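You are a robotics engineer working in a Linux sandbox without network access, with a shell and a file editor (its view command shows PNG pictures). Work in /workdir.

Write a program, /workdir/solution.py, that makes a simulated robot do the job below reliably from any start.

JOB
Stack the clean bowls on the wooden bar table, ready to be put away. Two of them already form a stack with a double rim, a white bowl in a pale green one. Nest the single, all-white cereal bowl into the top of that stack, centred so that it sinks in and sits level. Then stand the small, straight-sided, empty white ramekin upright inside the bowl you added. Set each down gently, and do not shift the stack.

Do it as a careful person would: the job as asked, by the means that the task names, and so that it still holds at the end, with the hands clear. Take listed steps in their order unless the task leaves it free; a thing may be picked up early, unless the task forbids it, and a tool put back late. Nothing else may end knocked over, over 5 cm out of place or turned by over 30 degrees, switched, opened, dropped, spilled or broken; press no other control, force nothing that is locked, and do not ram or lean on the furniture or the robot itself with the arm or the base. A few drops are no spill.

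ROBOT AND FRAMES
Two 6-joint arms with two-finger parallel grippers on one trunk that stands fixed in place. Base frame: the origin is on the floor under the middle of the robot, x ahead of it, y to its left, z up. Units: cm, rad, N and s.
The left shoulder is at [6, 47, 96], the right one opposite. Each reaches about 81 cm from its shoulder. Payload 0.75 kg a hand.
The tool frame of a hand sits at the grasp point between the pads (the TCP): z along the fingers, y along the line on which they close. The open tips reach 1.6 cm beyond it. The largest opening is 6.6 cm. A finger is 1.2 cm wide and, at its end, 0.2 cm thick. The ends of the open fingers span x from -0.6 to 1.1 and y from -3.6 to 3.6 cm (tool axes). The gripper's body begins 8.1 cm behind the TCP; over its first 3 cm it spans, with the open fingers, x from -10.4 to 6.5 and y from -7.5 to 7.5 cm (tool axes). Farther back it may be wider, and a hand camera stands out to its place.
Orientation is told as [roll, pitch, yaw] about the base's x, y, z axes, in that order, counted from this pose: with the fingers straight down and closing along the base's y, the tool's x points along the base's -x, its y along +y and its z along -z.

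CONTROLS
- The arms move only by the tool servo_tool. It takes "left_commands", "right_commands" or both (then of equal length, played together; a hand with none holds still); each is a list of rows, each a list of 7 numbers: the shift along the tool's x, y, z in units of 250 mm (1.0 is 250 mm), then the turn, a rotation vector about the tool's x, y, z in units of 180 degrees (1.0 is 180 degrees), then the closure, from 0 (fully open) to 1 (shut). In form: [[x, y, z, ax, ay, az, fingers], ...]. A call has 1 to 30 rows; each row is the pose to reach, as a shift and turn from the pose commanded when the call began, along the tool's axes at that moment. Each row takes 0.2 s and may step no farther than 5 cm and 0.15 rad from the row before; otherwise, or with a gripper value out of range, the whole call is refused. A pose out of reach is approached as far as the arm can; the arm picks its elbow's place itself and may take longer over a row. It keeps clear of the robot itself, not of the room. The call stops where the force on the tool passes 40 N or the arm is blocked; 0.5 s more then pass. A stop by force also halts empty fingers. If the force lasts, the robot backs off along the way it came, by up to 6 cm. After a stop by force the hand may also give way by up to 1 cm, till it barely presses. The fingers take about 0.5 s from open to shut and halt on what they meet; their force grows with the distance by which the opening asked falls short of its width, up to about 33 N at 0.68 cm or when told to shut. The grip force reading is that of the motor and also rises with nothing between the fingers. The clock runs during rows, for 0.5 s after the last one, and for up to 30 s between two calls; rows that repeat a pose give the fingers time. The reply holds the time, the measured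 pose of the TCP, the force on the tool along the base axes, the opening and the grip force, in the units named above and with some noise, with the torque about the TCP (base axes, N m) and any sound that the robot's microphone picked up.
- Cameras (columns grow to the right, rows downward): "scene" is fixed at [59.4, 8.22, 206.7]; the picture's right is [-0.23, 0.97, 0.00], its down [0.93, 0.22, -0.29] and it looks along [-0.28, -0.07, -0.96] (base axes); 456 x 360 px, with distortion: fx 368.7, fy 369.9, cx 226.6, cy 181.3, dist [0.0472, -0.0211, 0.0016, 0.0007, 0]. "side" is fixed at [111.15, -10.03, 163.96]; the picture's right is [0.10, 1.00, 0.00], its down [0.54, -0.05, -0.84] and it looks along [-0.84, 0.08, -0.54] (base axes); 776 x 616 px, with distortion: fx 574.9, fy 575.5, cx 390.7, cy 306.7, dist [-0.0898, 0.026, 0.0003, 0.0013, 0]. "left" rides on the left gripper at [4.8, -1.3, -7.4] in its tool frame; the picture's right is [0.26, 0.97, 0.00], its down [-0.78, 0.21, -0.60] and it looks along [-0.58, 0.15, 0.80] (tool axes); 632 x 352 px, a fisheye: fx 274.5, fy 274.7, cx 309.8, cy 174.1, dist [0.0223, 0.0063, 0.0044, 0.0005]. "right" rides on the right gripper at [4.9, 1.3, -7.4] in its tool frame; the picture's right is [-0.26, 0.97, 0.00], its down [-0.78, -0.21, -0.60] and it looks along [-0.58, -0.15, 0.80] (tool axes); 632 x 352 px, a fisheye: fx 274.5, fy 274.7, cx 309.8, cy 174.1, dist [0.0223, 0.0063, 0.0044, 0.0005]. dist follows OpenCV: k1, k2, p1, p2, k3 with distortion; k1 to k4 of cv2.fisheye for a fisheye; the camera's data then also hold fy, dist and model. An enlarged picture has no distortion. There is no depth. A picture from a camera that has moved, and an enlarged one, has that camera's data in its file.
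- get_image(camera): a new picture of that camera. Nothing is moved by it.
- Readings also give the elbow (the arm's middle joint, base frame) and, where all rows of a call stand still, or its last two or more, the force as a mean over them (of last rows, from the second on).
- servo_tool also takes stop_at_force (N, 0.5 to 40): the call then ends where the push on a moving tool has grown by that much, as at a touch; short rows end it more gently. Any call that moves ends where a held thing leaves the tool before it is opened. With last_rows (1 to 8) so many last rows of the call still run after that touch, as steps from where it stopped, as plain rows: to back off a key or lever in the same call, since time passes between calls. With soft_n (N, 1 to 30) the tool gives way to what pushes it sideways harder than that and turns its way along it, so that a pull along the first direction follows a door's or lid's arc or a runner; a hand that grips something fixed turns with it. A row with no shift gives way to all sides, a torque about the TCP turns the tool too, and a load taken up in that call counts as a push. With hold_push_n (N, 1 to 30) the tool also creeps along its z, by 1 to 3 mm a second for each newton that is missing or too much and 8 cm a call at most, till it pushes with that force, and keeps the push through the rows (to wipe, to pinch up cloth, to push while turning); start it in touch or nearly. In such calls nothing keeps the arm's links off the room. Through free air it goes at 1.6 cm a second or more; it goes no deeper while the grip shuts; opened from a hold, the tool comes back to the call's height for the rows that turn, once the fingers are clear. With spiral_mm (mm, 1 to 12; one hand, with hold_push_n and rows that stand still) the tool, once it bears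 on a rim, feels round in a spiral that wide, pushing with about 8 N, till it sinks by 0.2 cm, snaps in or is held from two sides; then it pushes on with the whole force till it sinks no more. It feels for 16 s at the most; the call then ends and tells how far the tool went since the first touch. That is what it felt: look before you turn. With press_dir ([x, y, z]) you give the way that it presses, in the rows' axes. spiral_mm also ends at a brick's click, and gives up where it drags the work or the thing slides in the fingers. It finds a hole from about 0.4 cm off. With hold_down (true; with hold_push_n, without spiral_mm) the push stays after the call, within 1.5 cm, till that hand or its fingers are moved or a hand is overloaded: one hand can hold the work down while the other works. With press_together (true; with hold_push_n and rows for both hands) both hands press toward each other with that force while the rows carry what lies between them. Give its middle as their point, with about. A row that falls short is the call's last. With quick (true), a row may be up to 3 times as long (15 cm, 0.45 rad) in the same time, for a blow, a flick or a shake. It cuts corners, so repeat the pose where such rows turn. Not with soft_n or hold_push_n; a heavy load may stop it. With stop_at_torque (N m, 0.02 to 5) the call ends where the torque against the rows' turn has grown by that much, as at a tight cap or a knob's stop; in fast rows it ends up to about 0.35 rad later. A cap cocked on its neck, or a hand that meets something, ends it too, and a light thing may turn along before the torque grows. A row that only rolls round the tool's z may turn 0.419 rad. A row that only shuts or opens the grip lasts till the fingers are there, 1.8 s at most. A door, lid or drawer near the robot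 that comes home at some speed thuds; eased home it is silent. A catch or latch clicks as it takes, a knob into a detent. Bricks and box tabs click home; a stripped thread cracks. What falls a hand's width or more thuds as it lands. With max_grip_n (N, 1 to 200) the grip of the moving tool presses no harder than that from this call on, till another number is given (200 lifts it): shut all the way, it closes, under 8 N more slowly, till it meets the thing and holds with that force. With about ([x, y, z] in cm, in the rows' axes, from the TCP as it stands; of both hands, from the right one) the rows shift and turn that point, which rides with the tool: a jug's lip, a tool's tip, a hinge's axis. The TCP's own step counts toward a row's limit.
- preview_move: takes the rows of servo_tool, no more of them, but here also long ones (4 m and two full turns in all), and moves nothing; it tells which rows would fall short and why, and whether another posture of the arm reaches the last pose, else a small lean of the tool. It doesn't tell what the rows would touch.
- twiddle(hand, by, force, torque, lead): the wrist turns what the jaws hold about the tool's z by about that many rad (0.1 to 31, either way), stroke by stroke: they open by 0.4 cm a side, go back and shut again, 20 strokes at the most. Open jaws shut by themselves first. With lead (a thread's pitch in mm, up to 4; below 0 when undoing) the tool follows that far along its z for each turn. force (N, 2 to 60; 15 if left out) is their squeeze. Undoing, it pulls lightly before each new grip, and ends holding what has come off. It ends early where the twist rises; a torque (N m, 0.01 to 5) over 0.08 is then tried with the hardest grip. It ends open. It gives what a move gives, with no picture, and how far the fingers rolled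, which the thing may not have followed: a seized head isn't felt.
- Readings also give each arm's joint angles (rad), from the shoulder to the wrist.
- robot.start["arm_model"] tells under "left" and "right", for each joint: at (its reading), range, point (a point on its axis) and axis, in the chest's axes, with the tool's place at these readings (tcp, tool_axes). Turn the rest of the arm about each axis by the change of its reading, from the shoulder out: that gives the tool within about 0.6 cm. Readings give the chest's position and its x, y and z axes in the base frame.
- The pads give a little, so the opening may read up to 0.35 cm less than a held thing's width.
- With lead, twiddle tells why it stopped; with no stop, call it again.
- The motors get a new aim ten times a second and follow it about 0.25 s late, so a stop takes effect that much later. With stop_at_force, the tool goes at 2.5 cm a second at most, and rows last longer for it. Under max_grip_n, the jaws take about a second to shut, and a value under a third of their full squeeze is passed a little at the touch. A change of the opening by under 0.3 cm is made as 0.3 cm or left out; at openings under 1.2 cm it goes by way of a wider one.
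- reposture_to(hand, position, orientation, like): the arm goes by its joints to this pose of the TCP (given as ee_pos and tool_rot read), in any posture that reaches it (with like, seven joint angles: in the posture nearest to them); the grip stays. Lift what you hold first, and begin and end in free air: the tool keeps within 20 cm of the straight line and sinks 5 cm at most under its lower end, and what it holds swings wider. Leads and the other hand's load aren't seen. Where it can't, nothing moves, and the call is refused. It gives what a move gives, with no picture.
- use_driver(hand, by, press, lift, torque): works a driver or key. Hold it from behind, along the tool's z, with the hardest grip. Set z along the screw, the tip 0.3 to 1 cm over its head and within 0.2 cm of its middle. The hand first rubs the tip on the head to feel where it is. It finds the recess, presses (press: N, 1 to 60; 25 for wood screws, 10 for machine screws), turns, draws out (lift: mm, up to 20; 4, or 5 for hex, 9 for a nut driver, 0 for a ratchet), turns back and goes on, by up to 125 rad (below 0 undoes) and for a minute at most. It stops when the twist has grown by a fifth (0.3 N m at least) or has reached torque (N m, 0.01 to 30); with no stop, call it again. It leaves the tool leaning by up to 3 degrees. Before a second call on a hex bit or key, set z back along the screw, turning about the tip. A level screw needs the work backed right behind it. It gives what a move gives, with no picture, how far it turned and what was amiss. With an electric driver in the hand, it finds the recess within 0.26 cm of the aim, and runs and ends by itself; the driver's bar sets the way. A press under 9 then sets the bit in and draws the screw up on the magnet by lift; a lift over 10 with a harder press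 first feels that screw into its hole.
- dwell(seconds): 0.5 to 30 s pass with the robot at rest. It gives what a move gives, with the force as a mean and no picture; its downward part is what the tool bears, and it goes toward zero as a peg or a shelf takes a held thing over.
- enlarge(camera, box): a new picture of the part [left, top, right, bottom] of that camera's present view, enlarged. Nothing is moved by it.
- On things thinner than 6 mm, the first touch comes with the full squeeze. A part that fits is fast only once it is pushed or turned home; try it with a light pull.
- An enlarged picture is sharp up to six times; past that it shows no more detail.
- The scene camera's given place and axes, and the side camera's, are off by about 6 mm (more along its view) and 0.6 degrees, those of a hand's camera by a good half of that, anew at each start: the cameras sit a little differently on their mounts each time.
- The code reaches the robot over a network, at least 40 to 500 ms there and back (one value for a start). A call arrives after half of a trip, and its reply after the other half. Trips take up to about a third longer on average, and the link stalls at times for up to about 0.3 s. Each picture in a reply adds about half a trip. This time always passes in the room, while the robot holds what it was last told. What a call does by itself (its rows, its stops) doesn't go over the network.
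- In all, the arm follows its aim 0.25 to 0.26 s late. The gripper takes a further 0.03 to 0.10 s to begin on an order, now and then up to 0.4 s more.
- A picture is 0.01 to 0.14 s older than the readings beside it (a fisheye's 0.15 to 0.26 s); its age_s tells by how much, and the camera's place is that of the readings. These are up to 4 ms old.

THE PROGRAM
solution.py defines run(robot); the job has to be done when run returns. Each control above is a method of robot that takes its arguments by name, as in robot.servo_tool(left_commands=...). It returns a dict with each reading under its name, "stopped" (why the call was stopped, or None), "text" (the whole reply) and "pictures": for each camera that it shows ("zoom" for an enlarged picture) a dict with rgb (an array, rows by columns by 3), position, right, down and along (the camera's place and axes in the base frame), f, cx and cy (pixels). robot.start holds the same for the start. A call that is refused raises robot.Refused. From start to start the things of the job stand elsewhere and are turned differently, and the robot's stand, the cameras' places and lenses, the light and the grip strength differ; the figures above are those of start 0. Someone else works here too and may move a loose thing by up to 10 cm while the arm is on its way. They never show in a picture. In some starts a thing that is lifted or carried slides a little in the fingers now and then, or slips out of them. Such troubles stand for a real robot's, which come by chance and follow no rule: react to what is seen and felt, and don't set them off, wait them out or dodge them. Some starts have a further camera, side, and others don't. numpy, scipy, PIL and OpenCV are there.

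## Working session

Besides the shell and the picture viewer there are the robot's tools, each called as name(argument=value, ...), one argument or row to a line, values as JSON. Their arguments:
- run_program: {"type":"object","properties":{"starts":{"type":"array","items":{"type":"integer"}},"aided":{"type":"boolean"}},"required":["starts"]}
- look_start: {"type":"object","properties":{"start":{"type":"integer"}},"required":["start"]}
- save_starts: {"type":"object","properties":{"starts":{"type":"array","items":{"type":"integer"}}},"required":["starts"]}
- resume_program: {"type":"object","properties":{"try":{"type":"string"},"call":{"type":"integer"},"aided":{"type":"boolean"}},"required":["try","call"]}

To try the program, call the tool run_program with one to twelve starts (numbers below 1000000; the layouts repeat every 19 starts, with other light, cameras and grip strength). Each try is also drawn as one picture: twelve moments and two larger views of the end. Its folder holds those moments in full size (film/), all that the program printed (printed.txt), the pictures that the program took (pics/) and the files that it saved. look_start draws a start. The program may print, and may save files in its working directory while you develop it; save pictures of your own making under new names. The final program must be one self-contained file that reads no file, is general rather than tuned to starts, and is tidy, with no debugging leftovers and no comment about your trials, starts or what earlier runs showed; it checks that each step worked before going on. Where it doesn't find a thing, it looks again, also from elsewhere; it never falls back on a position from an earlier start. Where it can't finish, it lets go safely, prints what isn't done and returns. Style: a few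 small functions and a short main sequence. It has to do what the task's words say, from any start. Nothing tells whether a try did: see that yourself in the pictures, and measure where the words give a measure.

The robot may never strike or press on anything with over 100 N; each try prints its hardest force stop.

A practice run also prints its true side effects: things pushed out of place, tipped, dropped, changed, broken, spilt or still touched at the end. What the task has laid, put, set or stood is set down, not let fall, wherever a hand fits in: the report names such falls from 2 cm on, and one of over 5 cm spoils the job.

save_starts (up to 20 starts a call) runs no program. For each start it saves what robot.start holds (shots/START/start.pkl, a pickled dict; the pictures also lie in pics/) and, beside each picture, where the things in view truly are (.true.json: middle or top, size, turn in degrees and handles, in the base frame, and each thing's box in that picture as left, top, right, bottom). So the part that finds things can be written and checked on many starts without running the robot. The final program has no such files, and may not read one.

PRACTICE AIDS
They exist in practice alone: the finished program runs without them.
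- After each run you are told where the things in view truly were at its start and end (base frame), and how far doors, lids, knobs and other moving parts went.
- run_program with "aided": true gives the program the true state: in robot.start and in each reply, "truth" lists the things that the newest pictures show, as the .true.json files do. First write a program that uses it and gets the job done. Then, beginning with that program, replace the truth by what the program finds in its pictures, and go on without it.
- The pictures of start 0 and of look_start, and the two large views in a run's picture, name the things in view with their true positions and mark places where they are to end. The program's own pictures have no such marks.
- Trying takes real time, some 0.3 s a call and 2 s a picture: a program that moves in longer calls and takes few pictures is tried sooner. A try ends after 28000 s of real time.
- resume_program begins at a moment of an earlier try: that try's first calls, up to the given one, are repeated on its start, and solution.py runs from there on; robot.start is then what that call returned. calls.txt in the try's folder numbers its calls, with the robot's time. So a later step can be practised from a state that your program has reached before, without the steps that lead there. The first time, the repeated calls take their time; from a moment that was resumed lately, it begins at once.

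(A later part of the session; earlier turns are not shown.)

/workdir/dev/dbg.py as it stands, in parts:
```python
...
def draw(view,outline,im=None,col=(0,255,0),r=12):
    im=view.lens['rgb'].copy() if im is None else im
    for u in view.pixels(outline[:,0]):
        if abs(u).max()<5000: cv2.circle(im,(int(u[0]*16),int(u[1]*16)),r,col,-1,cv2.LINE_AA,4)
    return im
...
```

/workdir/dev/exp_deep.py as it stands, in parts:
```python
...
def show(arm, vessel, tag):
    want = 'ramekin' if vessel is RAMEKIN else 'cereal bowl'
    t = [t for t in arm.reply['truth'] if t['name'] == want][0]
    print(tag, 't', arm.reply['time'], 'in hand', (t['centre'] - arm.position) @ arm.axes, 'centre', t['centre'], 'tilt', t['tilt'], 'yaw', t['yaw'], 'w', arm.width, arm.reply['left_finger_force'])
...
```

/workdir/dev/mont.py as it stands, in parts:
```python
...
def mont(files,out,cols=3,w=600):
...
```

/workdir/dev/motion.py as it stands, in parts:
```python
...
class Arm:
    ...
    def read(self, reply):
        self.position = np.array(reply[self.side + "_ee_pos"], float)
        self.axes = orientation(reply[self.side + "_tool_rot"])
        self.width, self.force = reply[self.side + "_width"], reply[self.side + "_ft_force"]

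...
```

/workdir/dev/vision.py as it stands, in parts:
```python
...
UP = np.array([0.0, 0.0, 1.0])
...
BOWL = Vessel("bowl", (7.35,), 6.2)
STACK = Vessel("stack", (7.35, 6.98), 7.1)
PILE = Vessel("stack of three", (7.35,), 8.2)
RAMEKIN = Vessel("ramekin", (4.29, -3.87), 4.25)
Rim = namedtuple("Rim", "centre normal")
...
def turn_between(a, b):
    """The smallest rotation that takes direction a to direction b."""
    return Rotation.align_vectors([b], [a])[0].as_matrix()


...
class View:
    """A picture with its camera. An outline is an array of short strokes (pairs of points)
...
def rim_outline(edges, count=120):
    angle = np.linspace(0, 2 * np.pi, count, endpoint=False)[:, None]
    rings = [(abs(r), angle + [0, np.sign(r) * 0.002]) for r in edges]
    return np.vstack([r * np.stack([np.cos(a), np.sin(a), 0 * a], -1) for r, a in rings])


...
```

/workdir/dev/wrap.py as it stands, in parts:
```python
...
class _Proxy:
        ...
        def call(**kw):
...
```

```bash
cd /workdir/runs/012_start13; grep -v "outline\[\| lower \|withdraw\|search\|true_up" trace.txt | cut -c1-215 | sed -e 's/share \([0-9.]*\) \[\([^]]*\)\]/s\1/' | head -120
```

```text
#8 t10.3 __init__ n20 d[  1.28  26.99 -25.25] r108 p[29.06, -19.84, 140.52] F[-4.6, -6.1, -16.0] w6.59 g0.0 q6 2.389 
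  swing 0 pitch 7
#15 t21.4 pick n20 d[ -0.43 -52.88  -1.65] r47 p[30.62, -5.98, 116.97] F[-9.9, 22.0, -14.2] w6.59 g0.1 q6 1.566 
  fit[pick] bowl le#16 c[ 32.3  -16.14 106.69] n[-0.    0.02] dg2.6 s0.60 | true [32.6, -16.3, 103.1] t0 y98.0 err [-0.29  0.11  0.49] 
#17 t24.4 pick n7 d[2.18 2.71 6.49] r7 p[29.64, -8.6, 110.34] F[-3.0, 10.4, -2.1] w6.59 g0.1 q6 1.562 
  fit[pick] bowl le#18 c[ 32.26 -15.94 105.91] n[-0.    0.01] dg0.8 s0.03 | true [37.9, -11.1, 103.1] t0 y97.0 err [-5.64 -4.86 -0.29] 
>>> Looking again: the bowl is no longer where it was.
  fit[locate] bowl sc,si,ri#26 c[ 48.31   7.08 107.13] n[0.03 0.02] dg2.0 s0.57 | true [37.9, -11.1, 103.1] t0 y97.0 err [10.31 18.12  0.94] 
  swing 20 pitch 4
#29 t43.8 pick n20 d[ -1.93 -51.18   0.47] r62 p[31.58, -3.63, 116.68] F[-6.9, 22.7, -14.9] w6.59 g0.1 q6 2.063 
  fit[pick] bowl le#30 c[ 37.58 -11.04 106.44] n[0.   0.01] dg2.6 s0.69 | true [37.9, -11.1, 103.1] t0 y97.0 err [-0.33  0.03  0.24] 
#31 t46.9 pick n7 d[0.77 2.83 6.26] r8 p[31.79, -5.68, 110.15] F[-10.1, 24.2, -13.3] w6.59 g0.2 q6 2.021 
  fit[pick] bowl le#32 c[ 37.64 -11.07 106.41] n[0.   0.01] dg0.1 s0.57 | true [37.9, -11.1, 103.1] t0 y97.0 err [-0.26 -0.01  0.21] 
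#33 t49.5 pick n5 d[-0.26  0.67  3.33] r3 p[32.65, -6.33, 106.86] F[-10.8, 23.4, -10.2] w6.59 g0.1 q6 2.018 
  fit[pick] bowl le#34 c[ 37.68 -11.04 106.44] n[0.   0.01] dg0.1 s0.53 | true [37.9, -11.1, 103.1] t0 y97.0 err [-0.22  0.02  0.24] 
  fit[pick] bowl le#40 c[ 37.7  -11.05 106.46] n[0.   0.01] dg0.0 s0.51 | true [37.9, -11.1, 103.1] t0 y97.0 err [-0.2   0.    0.27] 
#41 t59.8 take n4 d[0. 0. 0.] r0 p[32.88, -6.47, 105.12] F[-1.8, 3.2, 0.0] w0.35 g33.0 q6 2.021 
#42 t62.0 take n7 d[ 0.07 -1.37 -2.67] r3 p[32.98, -6.56, 106.66] F[0.0, 1.0, -6.6] w0.35 g32.9 q6 2.019 
  fit[take] bowl sc,si,ri#45 c[ 39.25 -11.54 108.24] n[-0.12  0.03] dg1.4 s0.78 | true [37.4, -11.8, 105.2] t7 y89.0 err [ 2.24  0.17 -0.03] 
#46 t66.8 carry n11 d[-7.12 -2.68 -8.13] r16 p[36.96, -0.15, 113.88] F[1.2, -2.7, -9.3] w0.35 g32.9 q6 1.569 
  fit[carry] bowl sc,si,ri#49 c[ 41.87  -5.98 115.68] n[-0.07  0.11] dg0.5 s0.56 | true [39.9, -6.4, 112.5] t7 y74.0 err [2.18 0.08 0.1 ] 
#50 t71.8 carry n12 d[-10.52   5.33  -5.17] r15 p[42.05, 11.77, 115.23] F[17.7, -16.8, 9.1] w0.34 g33.1 q6 1.578 
  fit[carry] bowl sc,si,ri#53 c[ 48.37   6.28 115.68] n[0.01 0.  ] dg0.9 s0.62 | true [46.2, 6.3, 112.6] t1 y86.0 err [ 2.13 -0.02 -0.02] 
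  fit[carry] stack sc,si,ri#56 c[ 48.12   6.98 107.09] n[-0.01 -0.  ] dg0.0 s0.40 | true [46.0, 7.0, 104.0] t0 y90.0 err [ 2.14 -0.02 -0.01] 
#57 t77.7 centre n5 d[-0.67  1.95  2.88] r1 p[41.69, 12.51, 111.75] F[17.0, -14.9, 7.5] w0.34 g32.8 q6 1.56 
  fit[centre] bowl sc,si,ri#60 c[ 48.05   7.07 112.23] n[ 0.01 -0.  ] dg0.0 s0.66 | true [45.9, 7.1, 109.1] t0 y86.0 err [ 2.13 -0.03  0.03] 
#61 t80.9 centre n4 d[-0.23  0.68  1.86] r0 p[41.86, 12.48, 109.72] F[17.4, -15.8, 6.5] w0.34 g33.3 q6 1.543 
  fit[centre] bowl sc,si,ri#64 c[ 48.16   7.03 110.25] n[-0. -0.] dg0.0 s0.72 | true [46.0, 7.1, 107.2] t1 y86.0 err [ 2.17 -0.06 -0.05] 
  fit[set_down] bowl sc,si,ri#79 c[ 48.06   7.16 109.2 ] n[-0.02  0.01] dg0.1 s0.74 | true [46.0, 7.2, 106.1] t1 y86.0 err [ 2.14 -0.08 -0.  ] sage [46.0, 7.0, 104.1] y90.0
#80 t102.0 set_down n2 d[0. 0. 0.] r0 p[41.83, 12.59, 108.63] F[3.3, -2.6, -3.5] w1.39 g0.0 q6 1.534 
  fit[set_down] bowl sc,si,ri#83 c[ 47.92   7.28 108.79] n[-0.05  0.02] dg0.5 s0.74 | true [45.9, 7.3, 105.7] t3 y87.0 err [ 2.17 -0.08 -0.01] sage [45.8, 7.2, 104.2] y91.0
#84 t105.9 take n4 d[0. 0. 0.] r0 p[41.67, 12.73, 108.59] F[4.8, -4.1, 0.0] w0.34 g32.4 q6 1.536 
#85 t108.0 take n7 d[ 0.29 -1.27 -2.7 ] r0 p[41.46, 12.88, 111.79] F[-11.2, 10.4, -12.7] w0.34 g33.7 q6 1.546 
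  fit[take] bowl sc,si,ri#88 c[ 47.94   7.23 111.98] n[-0.03  0.  ] dg0.6 s0.70 | true [45.9, 7.3, 108.9] t2 y86.0 err [ 2.14 -0.08 -0.02] 
#89 t111.7 centre n4 d[ 1.89 -0.67 -0.07] r12 p[40.69, 11.32, 112.67] F[-12.3, 13.9, -13.7] w0.34 g33.4 q6 1.841 
  fit[centre] bowl sc,si,ri#92 c[ 48.2    6.65 112.82] n[-0.01  0.01] dg0.5 s0.68 | true [46.1, 6.7, 109.7] t1 y98.0 err [ 2.13 -0.07  0.02] 
#93 t114.9 centre n4 d[-0.51  1.21  2.08] r1 p[40.69, 11.28, 109.86] F[6.9, -7.0, 4.8] w0.34 g33.1 q6 1.852 
  fit[centre] bowl sc,si,ri#96 c[ 48.26   6.69 109.82] n[ 0.01 -0.01] dg0.0 s0.75 | true [46.1, 6.8, 106.7] t1 y99.0 err [ 2.14 -0.08  0.02] 
#97 t118.0 centre n3 d[-0.18  0.24 -0.12] r0 p[40.64, 11.42, 109.28] F[11.2, -13.0, 7.7] w0.34 g33.2 q6 1.852 
  fit[centre] bowl sc,si,ri#100 c[ 48.19   6.86 109.25] n[ 0.   -0.01] dg0.1 s0.78 | true [46.0, 6.9, 106.1] t1 y99.0 err [2.17 0.   0.05] 
#101 t121.0 centre n3 d[-0.03 -0.26 -0.92] r1 p[40.54, 11.5, 109.41] F[9.8, -11.8, 1.7] w0.34 g32.7 q6 1.831 
  fit[centre] bowl sc,si,ri#104 c[ 48.05   6.86 109.32] n[ 0.02 -0.01] dg0.0 s0.74 | true [45.9, 6.9, 106.2] t2 y98.0 err [ 2.1  -0.    0.02] 
#105 t124.1 centre n3 d[ 0.02 -0.3  -0.73] r1 p[40.65, 11.56, 109.96] F[1.5, -1.4, -10.8] w0.34 g33.2 q6 1.834 
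  fit[centre] bowl sc,si,ri#108 c[ 48.19   6.93 109.95] n[ 0.01 -0.01] dg0.1 s0.75 | true [46.0, 7.0, 106.8] t1 y98.0 err [ 2.16 -0.05  0.05] 
  fit[set_down] bowl sc,si,ri#124 c[ 48.17   7.02 108.93] n[-0.01  0.02] dg0.1 s0.78 | true [46.1, 7.0, 105.8] t1 y98.0 err [ 2.11 -0.02  0.03] sage [46.0, 7.1, 104.1] y90.0
#125 t146.4 set_down n2 d[0. 0. 0.] r0 p[40.69, 11.65, 108.83] F[6.8, -6.8, -0.5] w1.33 g0.0 q6 1.833 
  fit[set_down] bowl sc,si,ri#128 c[ 47.85   7.29 108.94] n[-0.    0.06] dg0.4 s0.75 | true [45.7, 7.2, 105.9] t3 y97.0 err [ 2.16 -0.09 -0.06] sage [45.8, 7.3, 104.2] y91.0
#129 t150.6 take n4 d[0. 0. 0.] r0 p[40.59, 11.78, 108.86] F[4.9, -4.2, -0.1] w0.34 g33.1 q6 1.833 
#130 t152.7 take n7 d[ 0.37 -1.24 -2.7 ] r0 p[40.4, 12.02, 112.28] F[-9.5, 10.4, -12.8] w0.34 g32.4 q6 1.834 
  fit[take] bowl sc,si,ri#133 c[ 47.94   7.41 112.53] n[0.01 0.07] dg0.0 s0.72 | true [45.8, 7.3, 109.4] t4 y97.0 err [ 2.1  -0.1   0.04] 
#134 t156.4 centre n6 d[-3.3  -1.18  0.14] r24 p[42.97, 14.3, 112.58] F[-15.5, 11.1, -14.8] w0.34 g32.7 q6 1.281 
  fit[centre] bowl sc,si,ri#137 c[ 48.32   7.95 112.47] n[ 0. -0.] dg1.0 s0.66 | true [46.2, 8.0, 109.4] t0 y73.0 err [ 2.11 -0.05 -0.03] 
#138 t159.6 centre n4 d[0.53 0.3  2.34] r0 p[43.08, 13.49, 110.53] F[3.9, -1.8, 4.5] w0.34 g33.1 q6 1.276 
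  fit[centre] bowl sc,si,ri#141 c[ 48.33   7.12 110.41] n[-0. -0.] dg0.1 s0.73 | true [46.2, 7.2, 107.4] t0 y73.0 err [ 2.14 -0.08 -0.09] 
#142 t162.5 centre n3 d[0.25 0.01 0.01] r0 p[42.93, 13.29, 110.44] F[3.7, -1.6, 4.5] w0.34 g33.0 q6 1.278 
  fit[centre] bowl sc,si,ri#145 c[ 48.18   6.9  110.34] n[-0. -0.] dg0.0 s0.71 | true [46.1, 6.9, 107.3] t0 y73.0 err [ 2.09  0.01 -0.06] 
  fit[set_down] bowl sc,si,ri#156 c[ 48.24   6.87 109.07] n[-0.03  0.03] dg0.3 s0.74 | true [46.2, 6.8, 106.0] t2 y73.0 err [ 2.12 -0.03 -0.03] sage [46.1, 6.9, 104.1] y92.0
#157 t178.1 set_down n2 d[0. 0. 0.] r0 p[43.02, 13.01, 108.99] F[7.7, -5.6, 4.7] w1.37 g0.0 q6 1.271 
  fit[set_down] bowl sc,si,ri#160 c[ 48.15   7.21 109.12] n[-0.03  0.04] dg0.4 s0.72 | true [46.1, 7.1, 106.0] t3 y75.0 err [ 2.15 -0.01  0.03] sage [46.1, 7.2, 104.2] y94.0
#161 t182.2 take n4 d[0. 0. 0.] r0 p[43.0, 13.22, 108.93] F[2.4, -3.2, 2.2] w0.34 g32.7 q6 1.272 
#162 t184.3 take n7 d[ 0.16 -1.24 -2.73] r0 p[42.76, 13.3, 111.97] F[-14.6, 12.5, -14.0] w0.34 g32.8 q6 1.283 
  fit[take] bowl sc,si,ri#165 c[ 48.08   7.01 112.04] n[-0.02 -0.  ] dg0.2 s0.69 | true [46.0, 7.1, 108.9] t1 y73.0 err [ 2.13 -0.08  0.04] 
#166 t188.2 centre n5 d[ 2.53 -0.74  0.16] r18 p[41.18, 11.21, 111.86] F[2.1, -0.7, -0.2] w0.34 g32.9 q6 1.724 
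  fit[centre] bowl sc,si,ri#169 c[ 48.29   6.21 111.91] n[ 0.   -0.01] dg0.8 s0.69 | true [46.2, 6.3, 108.8] t1 y92.0 err [ 2.08 -0.07  0.01] 
#170 t191.5 centre n4 d[-0.68  1.19  1.26] r1 p[41.29, 11.66, 109.23] F[14.1, -15.7, 6.6] w0.34 g33.6 q6 1.709 
  fit[centre] bowl sc,si,ri#173 c[ 48.38   6.66 109.25] n[ 0.   -0.01] dg0.1 s0.74 | true [46.3, 6.7, 106.1] t1 y91.0 err [2.08 0.   0.05] 
#174 t194.6 centre n3 d[-0.03 -0.01 -1.05] r1 p[41.0, 11.89, 109.62] F[4.0, -5.3, -8.4] w0.34 g33.2 q6 1.707 
  fit[centre] bowl sc,si,ri#177 c[ 48.08   6.91 109.64] n[ 0.01 -0.01] dg0.0 s0.74 | true [45.9, 7.0, 106.5] t1 y91.0 err [ 2.14 -0.06  0.04] 
  fit[set_down] bowl sc,si,ri#193 c[ 48.09   7.04 108.76] n[-0.01  0.01] dg0.1 s0.78 | true [46.0, 7.0, 105.7] t0 y91.0 err [ 2.12  0.01 -0.04] sage [46.1, 7.1, 104.1] y94.0
#194 t217.2 set_down n2 d[0. 0. 0.] r0 p[41.14, 12.04, 108.68] F[9.4, -6.9, 2.5] w1.39 g0.0 q6 1.705 
  fit[set_down] bowl sc,si,ri#197 c[ 47.97   7.42 108.67] n[-0.05 -0.01] dg0.4 s0.75 | true [46.0, 7.5, 105.6] t3 y92.0 err [ 2.12 -0.05 -0.03] sage [45.9, 7.3, 104.3] y93.0
#198 t221.3 take n4 d[0. 0. 0.] r0 p[41.03, 12.09, 108.68] F[11.7, -9.2, 8.4] w0.34 g32.7 q6 1.698 
#199 t223.4 take n7 d[ 0.26 -1.24 -2.72] r0 p[40.79, 12.36, 111.75] F[-8.7, 11.1, -13.5] w0.34 g33.0 q6 1.702 
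  fit[take] bowl sc,si,ri#202 c[ 48.03   7.45 111.81] n[-0.03 -0.02] dg0.2 s0.72 | true [46.0, 7.5, 108.7] t2 y92.0 err [2.13 0.01 0.01] 
#203 t227.0 centre n4 d[-1.45 -0.71 -0.49] r12 p[41.89, 13.29, 112.8] F[-16.0, 11.1, -15.0] w0.34 g33.0 q6 1.414 
  fit[centre] bowl sc,si,ri#206 c[ 47.99   7.42 112.73] n[-0.01  0.  ] dg0.5 s0.61 | true [45.9, 7.5, 109.6] t0 y80.0 err [ 2.11 -0.09  0.03] 
#207 t230.2 centre n4 d[-0.08  0.6   2.35] r1 p[42.19, 12.96, 110.87] F[1.0, -1.0, 4.1] w0.34 g32.9 q6 1.41 
  fit[centre] bowl sc,si,ri#210 c[ 48.32   7.12 110.72] n[-0. -0.] dg0.1 s0.67 | true [46.2, 7.2, 107.6] t0 y81.0 err [ 2.12 -0.07  0.02] 
#211 t233.1 centre n3 d[0.24 0.03 0.02] r0 p[42.03, 12.77, 110.7] F[1.3, -0.7, 3.1] w0.34 g33.2 q6 1.415 
  fit[centre] bowl sc,si,ri#214 c[ 48.18   6.96 110.55] n[ 0. -0.] dg0.1 s0.73 | true [46.0, 7.0, 107.5] t1 y81.0 err [ 2.17 -0.03 -0.05] 
  fit[set_down] bowl sc,si,ri#226 c[ 48.27   6.93 108.9 ] n[-0.02  0.02] dg0.3 s0.76 | true [46.2, 6.9, 105.8] t1 y81.0 err [ 2.13 -0.04 -0.  ] sage [46.1, 7.0, 104.1] y93.0
#227 t250.1 set_down n2 d[0. 0. 0.] r0 p[42.14, 12.58, 108.87] F[0.1, -0.4, -1.9] w1.39 g0.1 q6 1.407 
  fit[set_down] bowl sc,si,ri#230 c[ 48.14   7.19 108.97] n[-0.04  0.04] dg0.3 s0.72 | true [46.1, 7.1, 105.9] t3 y82.0 err [ 2.15 -0.04 -0.02] sage [46.1, 7.1, 104.2] y94.0
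  fit[locate] bowl sc,si,ri#238 c[ 48.12   7.31 108.86] n[-0.01  0.02] dg0.4 s0.88 | true [46.0, 7.3, 105.8] t1 y83.0 err [ 2.16 -0.04 -0.04] sage [46.0, 7.4, 104.1] y95.0
  swing 0 pitch 0
#239 t267.7 pick n17 d[  0.31 -38.55   1.37] r90 p[29.34, 8.95, 115.15] F[-7.0, 13.5, -8.5] w6.59 g0.0 q6 2.494 
  fit[pick] ramekin le#240 c[ 31.38   4.31 104.76] n[0.02 0.02] dg2.4 s0.95 | true [31.6, 4.4, 102.1] t0 y-177.0 err [-0.26 -0.14  0.54] 
#241 t271.3 pick n8 d[0.44 1.81 7.41] r4 p[27.75, 5.74, 108.51] F[3.8, -3.5, 6.8] w6.59 g0.1 q6 2.466 
  fit[pick] ramekin le#242 c[ 31.5    4.36 104.78] n[0.01 0.01] dg0.1 s0.78 | true [31.6, 4.4, 102.1] t0 y-177.0 err [-0.12 -0.07  0.56] 
#243 t274.2 pick n5 d[-0.67  0.21  3.26] r1 p[27.31, 5.06, 105.7] F[0.7, -1.2, 5.9] w6.59 g0.1 q6 2.447 
  fit[pick] ramekin le#244 c[ 31.54   4.39 104.74] n[0.01 0.01] dg0.1 s0.73 | true [31.6, 4.4, 102.1] t0 y-177.0 err [-0.08 -0.04  0.52] 
  fit[pick] ramekin le#253 c[ 31.53   4.42 104.75] n[0.01 0.01] dg0.0 s0.69 | true [31.6, 4.4, 102.1] t0 y-177.0 err [-0.09 -0.02  0.53] 
#254 t289.1 take n4 d[0. 0. 0.] r0 p[27.27, 5.03, 103.7] F[-1.7, 2.7, 3.1] w0.69 g33.1 q6 2.426 
#255 t291.3 take n7 d[ 1.17  0.02 -2.76] r0 p[27.18, 5.1, 106.15] F[-7.8, 12.4, -8.5] w0.69 g33.1 q6 2.456 
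  fit[take] ramekin sc,si,ri#258 c[ 33.33   4.49 106.59] n[-0.01  0.01] dg2.1 s0.39 | true [31.1, 4.5, 104.5] t1 y-176.0 err [ 2.25 -0.03 -0.03] 
#259 t296.5 carry n9 d[ 3.59  0.11 -8.02] r3 p[27.33, 4.95, 115.11] F[-9.9, 16.4, -14.3] w0.69 g32.9 q6 2.59 
  fit[carry] ramekin sc,si,ri#262 c[ 33.33   4.46 115.47] n[0.01 0.01] dg0.3 s0.47 | true [31.2, 4.5, 113.5] t1 y-173.0 err [ 2.11 -0.05 -0.15] 
#263 t302.8 carry n14 d[ -1.67 -14.8   -0.82] r16 p[41.96, 6.24, 114.8] F[-17.0, 15.2, -15.1] w0.63 g33.1 q6 2.571 
  fit[carry] ramekin sc,si,ri#266 c[ 47.86   6.75 115.63] n[-0.08  0.13] dg0.5 s0.39 | true [45.9, 6.5, 113.4] t8 y-158.0 err [ 2.13 -0.02  0.14] 
  fit[carry] stack of three sc,si,ri#269 c[ 48.12   7.3  108.86] n[-0.01  0.02] dg0.0 s0.57 | true [46.0, 7.3, 105.8] t1 y83.0 err [ 2.16 -0.05 -0.04] 
#270 t308.6 centre n5 d[-1.72 -0.21  2.04] r6 p[42.28, 6.76, 112.38] F[-15.9, 14.2, -13.1] w0.62 g32.6 q6 2.578 
  fit[centre] ramekin sc,si,ri#273 c[ 48.18   7.3  113.1 ] n[-0.01  0.04] dg0.1 s0.38 | true [46.2, 7.2, 110.9] t3 y-157.0 err [2.01 0.01 0.08] 
#274 t312.5 centre n4 d[-1.04  0.12  2.2 ] r2 p[42.38, 6.91, 109.81] F[7.1, -4.1, 6.9] w0.62 g32.8 q6 2.571 
  fit[centre] ramekin sc,si,ri#277 c[ 48.34   7.42 110.49] n[-0.01  0.01] dg0.1 s0.42 | true [46.3, 7.4, 108.3] t0 y-157.0 err [2.07 0.   0.07] 
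#278 t316.1 centre n3 d[0.06 0.25 0.02] r0 p[42.24, 6.76, 109.43] F[-1.4, 1.5, -1.7] w0.62 g32.6 q6 2.571 
  fit[centre] ramekin sc,si,ri#281 c[ 48.18   7.27 110.1 ] n[-0. -0.] dg0.0 s0.46 | true [46.1, 7.3, 107.9] t0 y-157.0 err [ 2.09 -0.03  0.08] 
  fit[set_down] ramekin sc,si,ri#290 c[ 48.3    7.18 108.63] n[ 0. -0.] dg0.1 s0.53 | true [46.2, 7.2, 106.4] t1 y-157.0 err [ 2.1  -0.01  0.11] sage [46.0, 7.3, 104.1] y95.0
#291 t330.1 set_down n2 d[0. 0. 0.] r0 p[42.28, 6.64, 107.97] F[10.3, -8.9, 4.4] w1.44 g0.0 q6 2.562 
  fit[set_down] ramekin sc,si,ri#294 c[ 48.1    7.3  108.41] n[-0.05  0.03] dg0.3 s0.53 | true [46.1, 7.3, 106.1] t3 y-156.0 err [ 2.1  -0.05  0.19] sage [46.0, 7.3, 104.1] y95.0
  fit[locate] ramekin sc,si,ri#302 c[ 48.1   7.3 108.4] n[-0.05  0.03] dg1.0 s0.83 | true [46.1, 7.3, 106.1] t3 y-156.0 err [ 2.12 -0.06  0.18] sage [46.0, 7.3, 104.1] y95.0
>>> The bowl is nested in the stack, and the ramekin stands in it.
#303 t350.1 run n20 d[-34.95  -1.35 -11.35] r107 p[30.58, -46.53, 115.61] F[12.0, 1.9, 11.7] w6.59 g0.0 q6 0.003 
```

```bash
cd /workdir/runs; grep -v "outline\[" 012_start11/trace.txt | awk '/^#3[3-9] |^#40 |^#6[4-9] |^#7[0-7] |^#19[6-9] |^#20[0-4] |^#22[89] |^#2[34][0-9] /' | cut -c1-150; echo; grep -v "outline\[" 012_start13/trace.txt | awk '/^#3[3-9] |^#4[01] |^#6[4-9] |^#7[0-7] |^#24[3-9] |^#25[0-4] |^#28[0-9] /' | cut -c1-150; grep "outline\[view" 012_start11/trace.txt | head -12
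```

```text
#33 t56.5 pick n5 d[0.11 0.83 2.93] r2 p[42.32, -4.29, 107.0] F[-11.0, 18.9, -6.8] w6.6 g0.1 q6 2.075 
#35 t59.2 lower n3 d[-0.    0.13  0.18] r1 p[42.4, -4.45, 106.48] F[2.9, -7.1, 5.8] w6.6 g0.0 q6 2.079 
#36 t60.7 lower n3 d[-0.    0.13  0.18] r0 p[42.44, -4.47, 106.16] F[5.9, -11.4, 7.3] w6.6 g0.2 q6 2.08 
#37 t62.4 lower n3 d[-0.    0.13  0.18] r0 p[42.45, -4.5, 105.87] F[6.4, -12.5, 7.9] w6.6 g0.1 q6 2.084 
#38 t64.0 lower n3 d[-0.    0.13  0.18] r0 p[42.46, -4.57, 105.29] F[7.6, -13.9, 6.6] w6.6 g0.1 q6 2.087 
#40 t67.6 take n4 d[0. 0. 0.] r0 p[42.52, -4.52, 104.89] F[2.5, -5.7, 0.6] w0.36 g26.6 q6 2.089 
#64 t98.6 lower n3 d[0.01 0.09 0.2 ] r0 p[40.55, 14.97, 108.83] F[14.5, -13.7, 5.0] w0.36 g26.0 q6 1.628 
#65 t100.1 lower n3 d[0.01 0.09 0.2 ] r0 p[40.51, 14.94, 108.77] F[13.9, -12.8, 4.5] w0.36 g25.6 q6 1.63 
#66 t101.6 lower n3 d[0.01 0.09 0.2 ] r0 p[40.47, 14.96, 108.43] F[12.7, -11.5, 3.7] w0.36 g26.3 q6 1.632 
#67 t103.1 lower n3 d[0.01 0.09 0.2 ] r0 p[40.48, 14.96, 108.31] F[13.0, -11.8, 4.8] w0.36 g25.6 q6 1.632 
#68 t104.7 lower n3 d[0.01 0.09 0.2 ] r0 p[40.47, 14.96, 108.19] F[13.5, -12.9, 5.1] w0.36 g26.1 q6 1.632 
#69 t106.2 lower n3 d[0.01 0.09 0.2 ] r0 p[40.48, 14.96, 108.18] F[10.4, -10.5, 5.1] w0.36 g25.8 q6 1.632 
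#70 t107.7 lower n3 d[0.01 0.09 0.2 ] r0 p[40.47, 14.96, 108.17] F[12.5, -11.6, 6.2] w0.36 g25.8 q6 1.634 
#71 t109.2 lower n3 d[0.01 0.1  0.2 ] r0 p[40.48, 14.96, 108.17] F[10.7, -10.9, 6.5] w0.36 g26.4 q6 1.634 
#72 t110.8 lower n3 d[0.01 0.1  0.2 ] r0 p[40.47, 14.97, 108.12] F[11.7, -11.1, 9.0] w0.36 g26.4 q6 1.634 
#73 t112.3 lower n3 d[-0.01 -0.11 -0.22] r0 p[40.45, 14.98, 108.13] F[3.8, -3.4, -2.9] w0.36 g26.3 q6 1.634 
#77 t116.6 set_down n2 d[0. 0. 0.] r0 p[40.5, 15.0, 108.2] F[5.7, -5.6, -1.8] w1.38 g0.1 q6 1.634 
#196 t273.9 pick n5 d[-0.7   0.58  3.71] r1 p[24.2, 13.36, 104.46] F[1.0, 0.1, 6.1] w6.6 g0.1 q6 2.48 
#198 t276.8 lower n3 d[-0.08  0.01  0.21] r0 p[24.22, 13.35, 104.32] F[1.9, 0.5, 5.9] w6.6 g0.1 q6 2.48 
#199 t278.4 lower n3 d[-0.08  0.01  0.21] r0 p[24.27, 13.27, 104.08] F[0.6, 0.1, 6.9] w6.6 g0.1 q6 2.48 
#200 t279.9 lower n3 d[-0.08  0.01  0.21] r0 p[24.32, 13.25, 103.86] F[0.2, -0.1, 6.5] w6.6 g0.0 q6 2.48 
#201 t281.4 lower n3 d[-0.08  0.01  0.21] r0 p[24.35, 13.19, 103.58] F[0.5, -0.3, 6.5] w6.6 g0.1 q6 2.48 
#202 t282.9 lower n3 d[-0.08  0.01  0.21] r0 p[24.35, 13.24, 103.25] F[0.9, -0.3, 6.1] w6.6 g0.1 q6 2.478 
#204 t286.4 take n4 d[0. 0. 0.] r0 p[24.3, 13.27, 103.15] F[0.0, 2.1, 5.2] w0.63 g26.0 q6 2.477 
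#228 t319.6 lower n3 d[-0.07 -0.    0.21] r0 p[42.4, 10.69, 108.97] F[18.7, -15.5, 8.7] w0.61 g25.9 q6 2.564 
#229 t321.2 lower n3 d[-0.07 -0.    0.21] r0 p[42.32, 10.57, 108.7] F[18.2, -16.2, 8.2] w0.61 g26.3 q6 2.559 
#230 t322.7 lower n3 d[-0.07 -0.    0.21] r0 p[42.33, 10.56, 108.52] F[18.5, -15.6, 8.0] w0.61 g26.0 q6 2.557 
#231 t324.2 lower n3 d[-0.07 -0.    0.21] r0 p[42.27, 10.6, 108.3] F[11.7, -12.3, 3.2] w0.61 g26.0 q6 2.553 
#232 t325.8 lower n3 d[-0.07 -0.    0.21] r0 p[42.29, 10.58, 108.16] F[18.1, -15.6, 8.1] w0.61 g26.2 q6 2.553 
#233 t327.3 lower n3 d[-0.07 -0.    0.21] r0 p[42.28, 10.61, 107.81] F[18.9, -15.5, 7.3] w0.61 g26.3 q6 2.552 
#234 t328.8 lower n3 d[-0.07 -0.    0.21] r0 p[42.31, 10.62, 107.59] F[18.0, -15.7, 6.7] w0.61 g26.2 q6 2.548 
#235 t330.3 lower n3 d[-0.07 -0.    0.21] r0 p[42.28, 10.6, 107.55] F[11.5, -10.7, 4.3] w0.61 g26.3 q6 2.546 
#236 t331.8 lower n3 d[-0.07 -0.    0.21] r0 p[42.29, 10.62, 107.21] F[17.7, -15.8, 6.5] w0.61 g25.9 q6 2.546 
#237 t333.4 lower n3 d[-0.07 -0.    0.21] r0 p[42.32, 10.61, 107.15] F[16.0, -13.9, 6.1] w0.61 g25.8 q6 2.546 
#238 t334.9 lower n3 d[-0.07 -0.    0.21] r0 p[42.35, 10.58, 106.89] F[17.6, -14.0, 6.6] w0.61 g26.0 q6 2.545 
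#239 t336.5 lower n3 d[-0.07 -0.    0.21] r0 p[42.3, 10.6, 106.67] F[17.9, -14.4, 6.7] w0.61 g25.9 q6 2.543 
#240 t338.0 lower n3 d[-0.07 -0.    0.21] r0 p[42.29, 10.61, 106.65] F[16.9, -13.5, 7.8] w0.61 g26.1 q6 2.543 
#241 t339.6 lower n3 d[-0.07 -0.    0.21] r0 p[42.32, 10.67, 106.61] F[14.0, -11.4, 6.7] w0.61 g25.8 q6 2.541 
#242 t341.0 lower n3 d[-0.07 -0.    0.21] r0 p[42.36, 10.7, 106.53] F[16.2, -13.7, 9.0] w0.61 g26.3 q6 2.536 
#243 t342.5 lower n3 d[-0.08  0.    0.21] r0 p[42.35, 10.72, 106.5] F[15.6, -13.2, 9.3] w0.61 g26.4 q6 2.534 
#244 t344.1 lower n3 d[-0.08  0.    0.21] r0 p[42.36, 10.72, 106.48] F[15.9, -13.0, 10.1] w0.61 g26.2 q6 2.531 
#245 t345.6 lower n3 d[-0.08  0.    0.21] r0 p[42.36, 10.73, 106.47] F[14.9, -11.3, 10.9] w0.61 g26.1 q6 2.527 
#246 t347.1 lower n3 d[-0.08  0.    0.21] r0 p[42.36, 10.73, 106.44] F[14.8, -10.2, 12.8] w0.61 g25.9 q6 2.527 
#247 t348.6 lower n3 d[ 0.09 -0.   -0.23] r0 p[42.34, 10.73, 106.45] F[-2.9, 3.6, -6.0] w0.61 g25.6 q6 2.525 

#33 t49.5 pick n5 d[-0.26  0.67  3.33] r3 p[32.65, -6.33, 106.86] F[-10.8, 23.4, -10.2] w6.59 g0.1 q6 2.018 
#35 t51.6 lower n3 d[-0.01  0.1   0.19] r0 p[32.7, -6.39, 106.86] F[-2.2, 2.8, 3.5] w6.59 g0.1 q6 2.019 
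#36 t53.0 lower n3 d[-0.01  0.1   0.19] r0 p[32.74, -6.45, 106.55] F[2.4, -5.9, 7.8] w6.59 g0.1 q6 2.019 
#37 t54.3 lower n3 d[-0.01  0.1   0.19] r0 p[32.77, -6.48, 106.37] F[2.7, -6.9, 6.6] w6.59 g0.2 q6 2.019 
#38 t55.7 lower n3 d[-0.01  0.1   0.19] r0 p[32.77, -6.51, 105.76] F[3.7, -11.1, 7.6] w6.59 g0.1 q6 2.019 
#39 t57.0 lower n3 d[-0.01  0.1   0.2 ] r0 p[32.81, -6.52, 105.53] F[-1.3, 0.5, 1.1] w6.59 g0.0 q6 2.021 
#41 t59.8 take n4 d[0. 0. 0.] r0 p[32.88, -6.47, 105.12] F[-1.8, 3.2, 0.0] w0.35 g33.0 q6 2.021 
#65 t83.9 lower n3 d[-0.02  0.09  0.2 ] r0 p[41.88, 12.52, 109.64] F[16.3, -14.6, 6.4] w0.34 g32.9 q6 1.543 
#66 t85.3 lower n3 d[-0.02  0.09  0.2 ] r0 p[41.87, 12.51, 109.43] F[16.4, -14.2, 6.0] w0.34 g32.9 q6 1.543 
#67 t86.6 lower n3 d[-0.02  0.09  0.2 ] r0 p[41.85, 12.54, 109.09] F[16.5, -14.1, 5.5] w0.34 g32.9 q6 1.541 
#68 t88.0 lower n3 d[-0.02  0.09  0.2 ] r0 p[41.84, 12.53, 108.92] F[15.8, -16.0, 4.8] w0.34 g33.2 q6 1.541 
#69 t89.3 lower n3 d[-0.02  0.09  0.2 ] r0 p[41.84, 12.53, 108.8] F[14.0, -13.1, 3.7] w0.34 g32.9 q6 1.539 
#70 t90.7 lower n3 d[-0.02  0.09  0.2 ] r0 p[41.83, 12.57, 108.55] F[16.8, -14.2, 5.7] w0.34 g33.4 q6 1.538 
#71 t92.0 lower n3 d[-0.02  0.09  0.2 ] r0 p[41.84, 12.57, 108.54] F[14.6, -13.5, 6.8] w0.34 g32.3 q6 1.538 
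#72 t93.3 lower n3 d[-0.02  0.09  0.2 ] r0 p[41.83, 12.57, 108.54] F[15.1, -13.3, 6.9] w0.34 g33.0 q6 1.538 
#73 t94.6 lower n3 d[-0.02  0.09  0.2 ] r0 p[41.82, 12.58, 108.54] F[14.0, -12.0, 7.5] w0.34 g32.5 q6 1.536 
#74 t96.0 lower n3 d[-0.02  0.09  0.2 ] r0 p[41.79, 12.62, 108.51] F[14.4, -12.6, 8.4] w0.34 g32.7 q6 1.536 
#75 t97.3 lower n3 d[-0.02  0.09  0.2 ] r0 p[41.79, 12.62, 108.51] F[12.1, -10.8, 9.3] w0.34 g32.9 q6 1.536 
#76 t98.7 lower n3 d[ 0.02 -0.11 -0.23] r0 p[41.78, 12.62, 108.52] F[1.9, -3.7, -4.1] w0.34 g33.6 q6 1.534 
#243 t274.2 pick n5 d[-0.67  0.21  3.26] r1 p[27.31, 5.06, 105.7] F[0.7, -1.2, 5.9] w6.59 g0.1 q6 2.447 
#245 t276.6 lower n3 d[-0.09 -0.    0.2 ] r0 p[27.31, 5.03, 105.41] F[1.2, -0.9, 6.8] w6.59 g0.1 q6 2.445 
#246 t277.9 lower n3 d[-0.09 -0.    0.2 ] r0 p[27.31, 5.01, 105.21] F[0.9, -1.4, 7.0] w6.59 g0.0 q6 2.44 
#247 t279.2 lower n3 d[-0.09 -0.    0.2 ] r0 p[27.3, 4.97, 105.02] F[0.5, -1.8, 5.6] w6.59 g0.0 q6 2.44 
#248 t280.6 lower n3 d[-0.09 -0.    0.2 ] r0 p[27.32, 4.98, 104.75] F[0.5, -0.6, 6.7] w6.59 g0.1 q6 2.44 
#249 t281.9 lower n3 d[-0.09 -0.    0.2 ] r0 p[27.35, 4.98, 104.53] F[1.7, -1.5, 6.7] w6.59 g0.1 q6 2.438 
#250 t283.2 lower n3 d[-0.09 -0.    0.2 ] r0 p[27.29, 5.05, 104.16] F[2.4, -2.5, 6.4] w6.59 g0.1 q6 2.435 
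#251 t284.6 lower n3 d[-0.09 -0.    0.2 ] r0 p[27.28, 5.02, 104.06] F[0.9, -2.2, 6.5] w6.59 g0.1 q6 2.435 
#252 t285.9 lower n3 d[-0.09 -0.    0.2 ] r0 p[27.24, 5.05, 103.77] F[1.9, -3.2, 5.9] w6.59 g0.1 q6 2.429 
#254 t289.1 take n4 d[0. 0. 0.] r0 p[27.27, 5.03, 103.7] F[-1.7, 2.7, 3.1] w0.69 g33.1 q6 2.426 
#282 t319.7 lower n3 d[-0.08  0.    0.21] r0 p[42.29, 6.7, 108.82] F[12.2, -9.9, 8.4] w0.62 g32.8 q6 2.571 
#283 t321.1 lower n3 d[-0.08  0.    0.21] r0 p[42.33, 6.64, 108.59] F[11.4, -10.8, 8.1] w0.62 g33.4 q6 2.571 
#284 t322.4 lower n3 d[-0.08  0.    0.21] r0 p[42.33, 6.65, 108.13] F[14.0, -13.3, 7.3] w0.62 g32.5 q6 2.569 
#285 t323.7 lower n3 d[-0.08  0.    0.21] r0 p[42.32, 6.64, 107.94] F[17.2, -15.0, 11.6] w0.62 g32.9 q6 2.567 
#286 t325.1 lower n3 d[-0.08  0.    0.21] r0 p[42.32, 6.64, 107.91] F[15.6, -14.5, 12.3] w0.62 g32.9 q6 2.567 
#287 t326.4 lower n3 d[ 0.09 -0.   -0.23] r0 p[42.31, 6.64, 107.92] F[-0.4, -0.6, -3.6] w0.62 g33.0 q6 2.567 
  outline[view] left shift[ 0.97  0.1  -0.57] turn[ 0.  0. -0.] share 0.92
  outline[view] left shift[-0.    0.    0.01] turn[ 0.  0. -0.] share 0.94
  outline[view] left shift[-0.   -0.   -0.01] turn[ 0.  0. -0.] share 0.90
  outline[view] left shift[ 0. -0. -0.] turn[ 0.  0. -0.] share 0.96
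  outline[view] left shift[ 0.01 -0.   -0.01] turn[ 0.  0. -0.] share 0.94
  outline[view] left shift[ 0.01 -0.   -0.02] turn[ 0.  0. -0.] share 0.94
  outline[view] left shift[-0.   -0.   -0.05] turn[ 0.  0. -0.] share 0.94
  outline[view] left shift[-0.25 -0.11  1.  ] turn[ 0.  0. -0.] share 0.52
  outline[view] left shift[-0.26 -0.11  0.97] turn[ 0.  0. -0.] share 0.52
  outline[view] left shift[-0.27 -0.12  0.96] turn[ 0.  0. -0.] share 0.50
```

View /workdir/runs/012_start11/film.png

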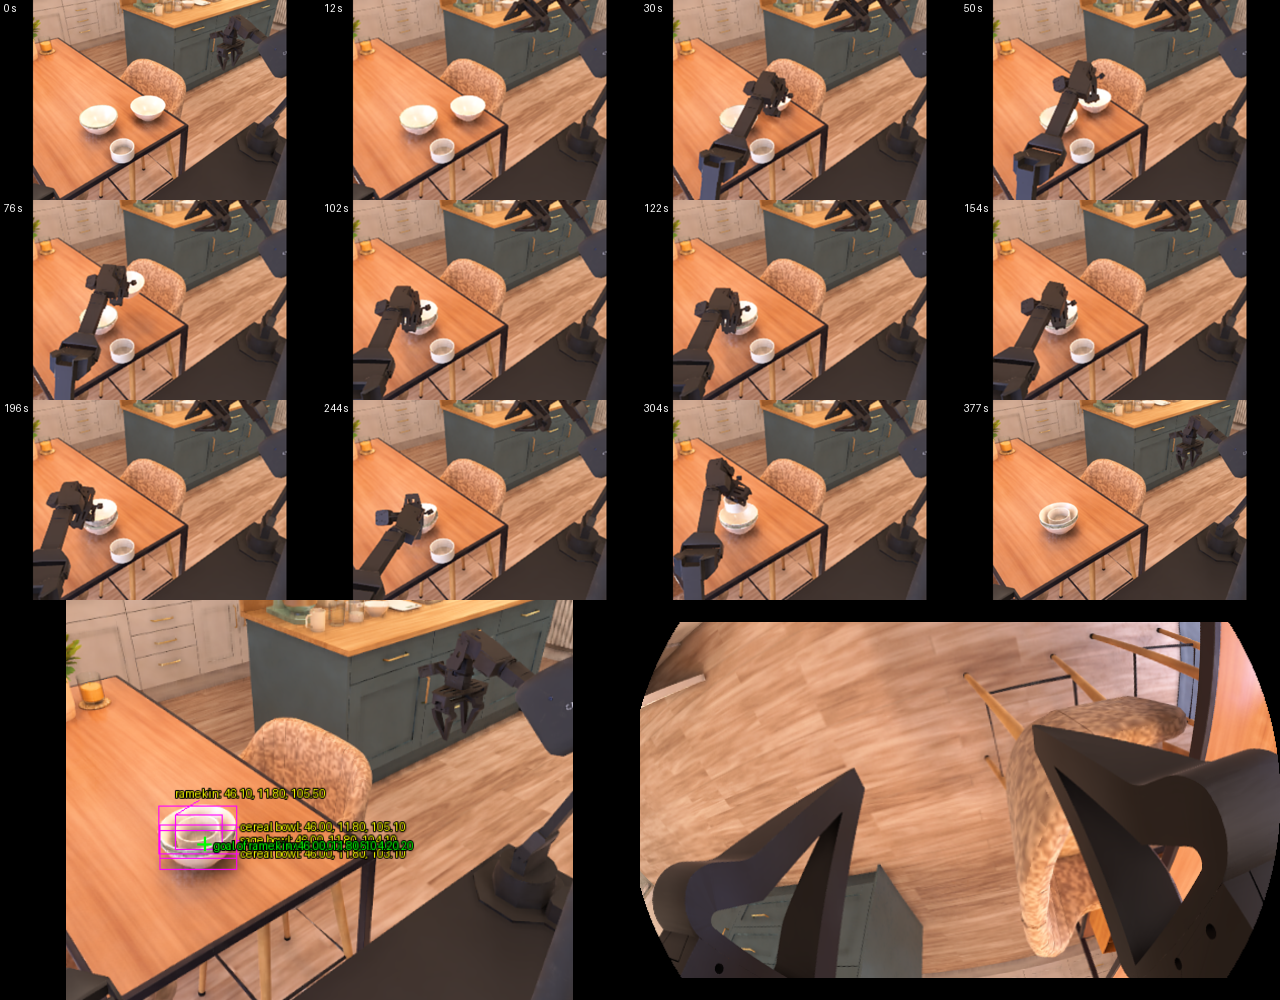

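```bash
cd /workdir/dev; cat dbg.py; cat mont.py; ls ../runs/012_start11/pics | head -8; ls ../runs/012_start11/pics | grep -E "^(20[0-9]|22[0-9]|25[0-9]).*png"
```

```text
import pickle, json, time, sys, numpy as np, cv2
np.set_printoptions(precision=2, suppress=True, linewidth=170)
from mont import mont
def draw(view,outline,im=None,col=(0,255,0),r=12):
    im=view.lens['rgb'].copy() if im is None else im
    for u in view.pixels(outline[:,0]):
        if abs(u).max()<5000: cv2.circle(im,(int(u[0]*16),int(u[1]*16)),r,col,-1,cv2.LINE_AA,4)
    return im
def true_start(i):
    T={}
    for c in('scene','side','left','right'):
        try: t=json.load(open(f'/workdir/shots/{i}/pics/000_{c}.true.json'))['things']
        except FileNotFoundError: continue
        for th in t:
            if th['name']=='pantry bowl': T['stack']=np.array(th['top'])+[0,0,6.6]
            if th['name']=='ramekin': T['ramekin']=np.array(th['centre'])+[0,0,2.15]
        for th in t:
            if th['name']=='cereal bowl' and 'bowl' not in T: T['bowl']=np.array(th['centre'])+[0,0,3.1]
    return T
import sys
from PIL import Image
def mont(files,out,cols=3,w=600):
    ims=[Image.open(f).convert('RGB') if isinstance(f,str) else Image.fromarray(f) for f in files]
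    ims=[i.resize((w,int(i.height*w/i.width)),Image.LANCZOS) for i in ims]
    rows=[ims[i:i+cols] for i in range(0,len(ims),cols)]
    H=sum(max(i.height for i in r) for r in rows)
    o=Image.new('RGB',(w*cols,H)); y=0
    for r in rows:
        for k,i in enumerate(r): o.paste(i,(k*w,y))
        y+=max(i.height for i in r)
    o.save(out)
if __name__=='__main__':
    mont(sys.argv[4:],sys.argv[1],int(sys.argv[2]),int(sys.argv[3]))
000_left.json
000_left.png
000_right.json
000_right.png
000_scene.json
000_scene.png
000_side.json
000_side.png
201_zoom.png
202_zoom.png
203_zoom.png
205_zoom.png
206_zoom.png
207_zoom.png
220_zoom.png
221_zoom.png
222_zoom.png
224_left.png
226_left.png
229_left.png
251_zoom.png
252_zoom.png
253_zoom.png
255_zoom.png
256_zoom.png
257_zoom.png
259_zoom.png
```

```bash
cd /workdir/dev; cat > show.py <<'E'
# usage: show.py run call [call...] : the pictures of the fits that ended at these calls
import sys; from dbg import *
exec(open('vision.py').read())
V={v.name:v for v in (BOWL,STACK,PILE,RAMEKIN)}
def fits(run):
    for e in pickle.load(open(f'/workdir/runs/{run}/log.pkl','rb')):
        if e[0]!='fit': continue
        views=[]
        for lens,p,a in e[3]:
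            v=View({**lens,'rgb':cv2.imdecode(lens['rgb'],1)}); v.position,v.axes=p,a; views.append(v)
        yield dict(who=e[1],vessel=V[e[2]],views=views,guess=Rim(*e[4]),shift=e[5],lean=e[6],rim=Rim(*e[7]),share=e[8],true=e[9],call=views[-1].lens.get('call'))
if __name__=='__main__':
    ims=[]
    for f in fits(sys.argv[1]):
        if str(f['call']) in sys.argv[2:]:
            o=f['rim'].centre+rim_outline(f['vessel'].edges,30)@turn_between(UP,f['rim'].normal).T
            ims+=[draw(v,o,r=16) for v in f['views']]
    mont(ims,'/workdir/m1.png',3,420)
E
python3 show.py 012_start11 208 227 254
```

```text
(no output)
```

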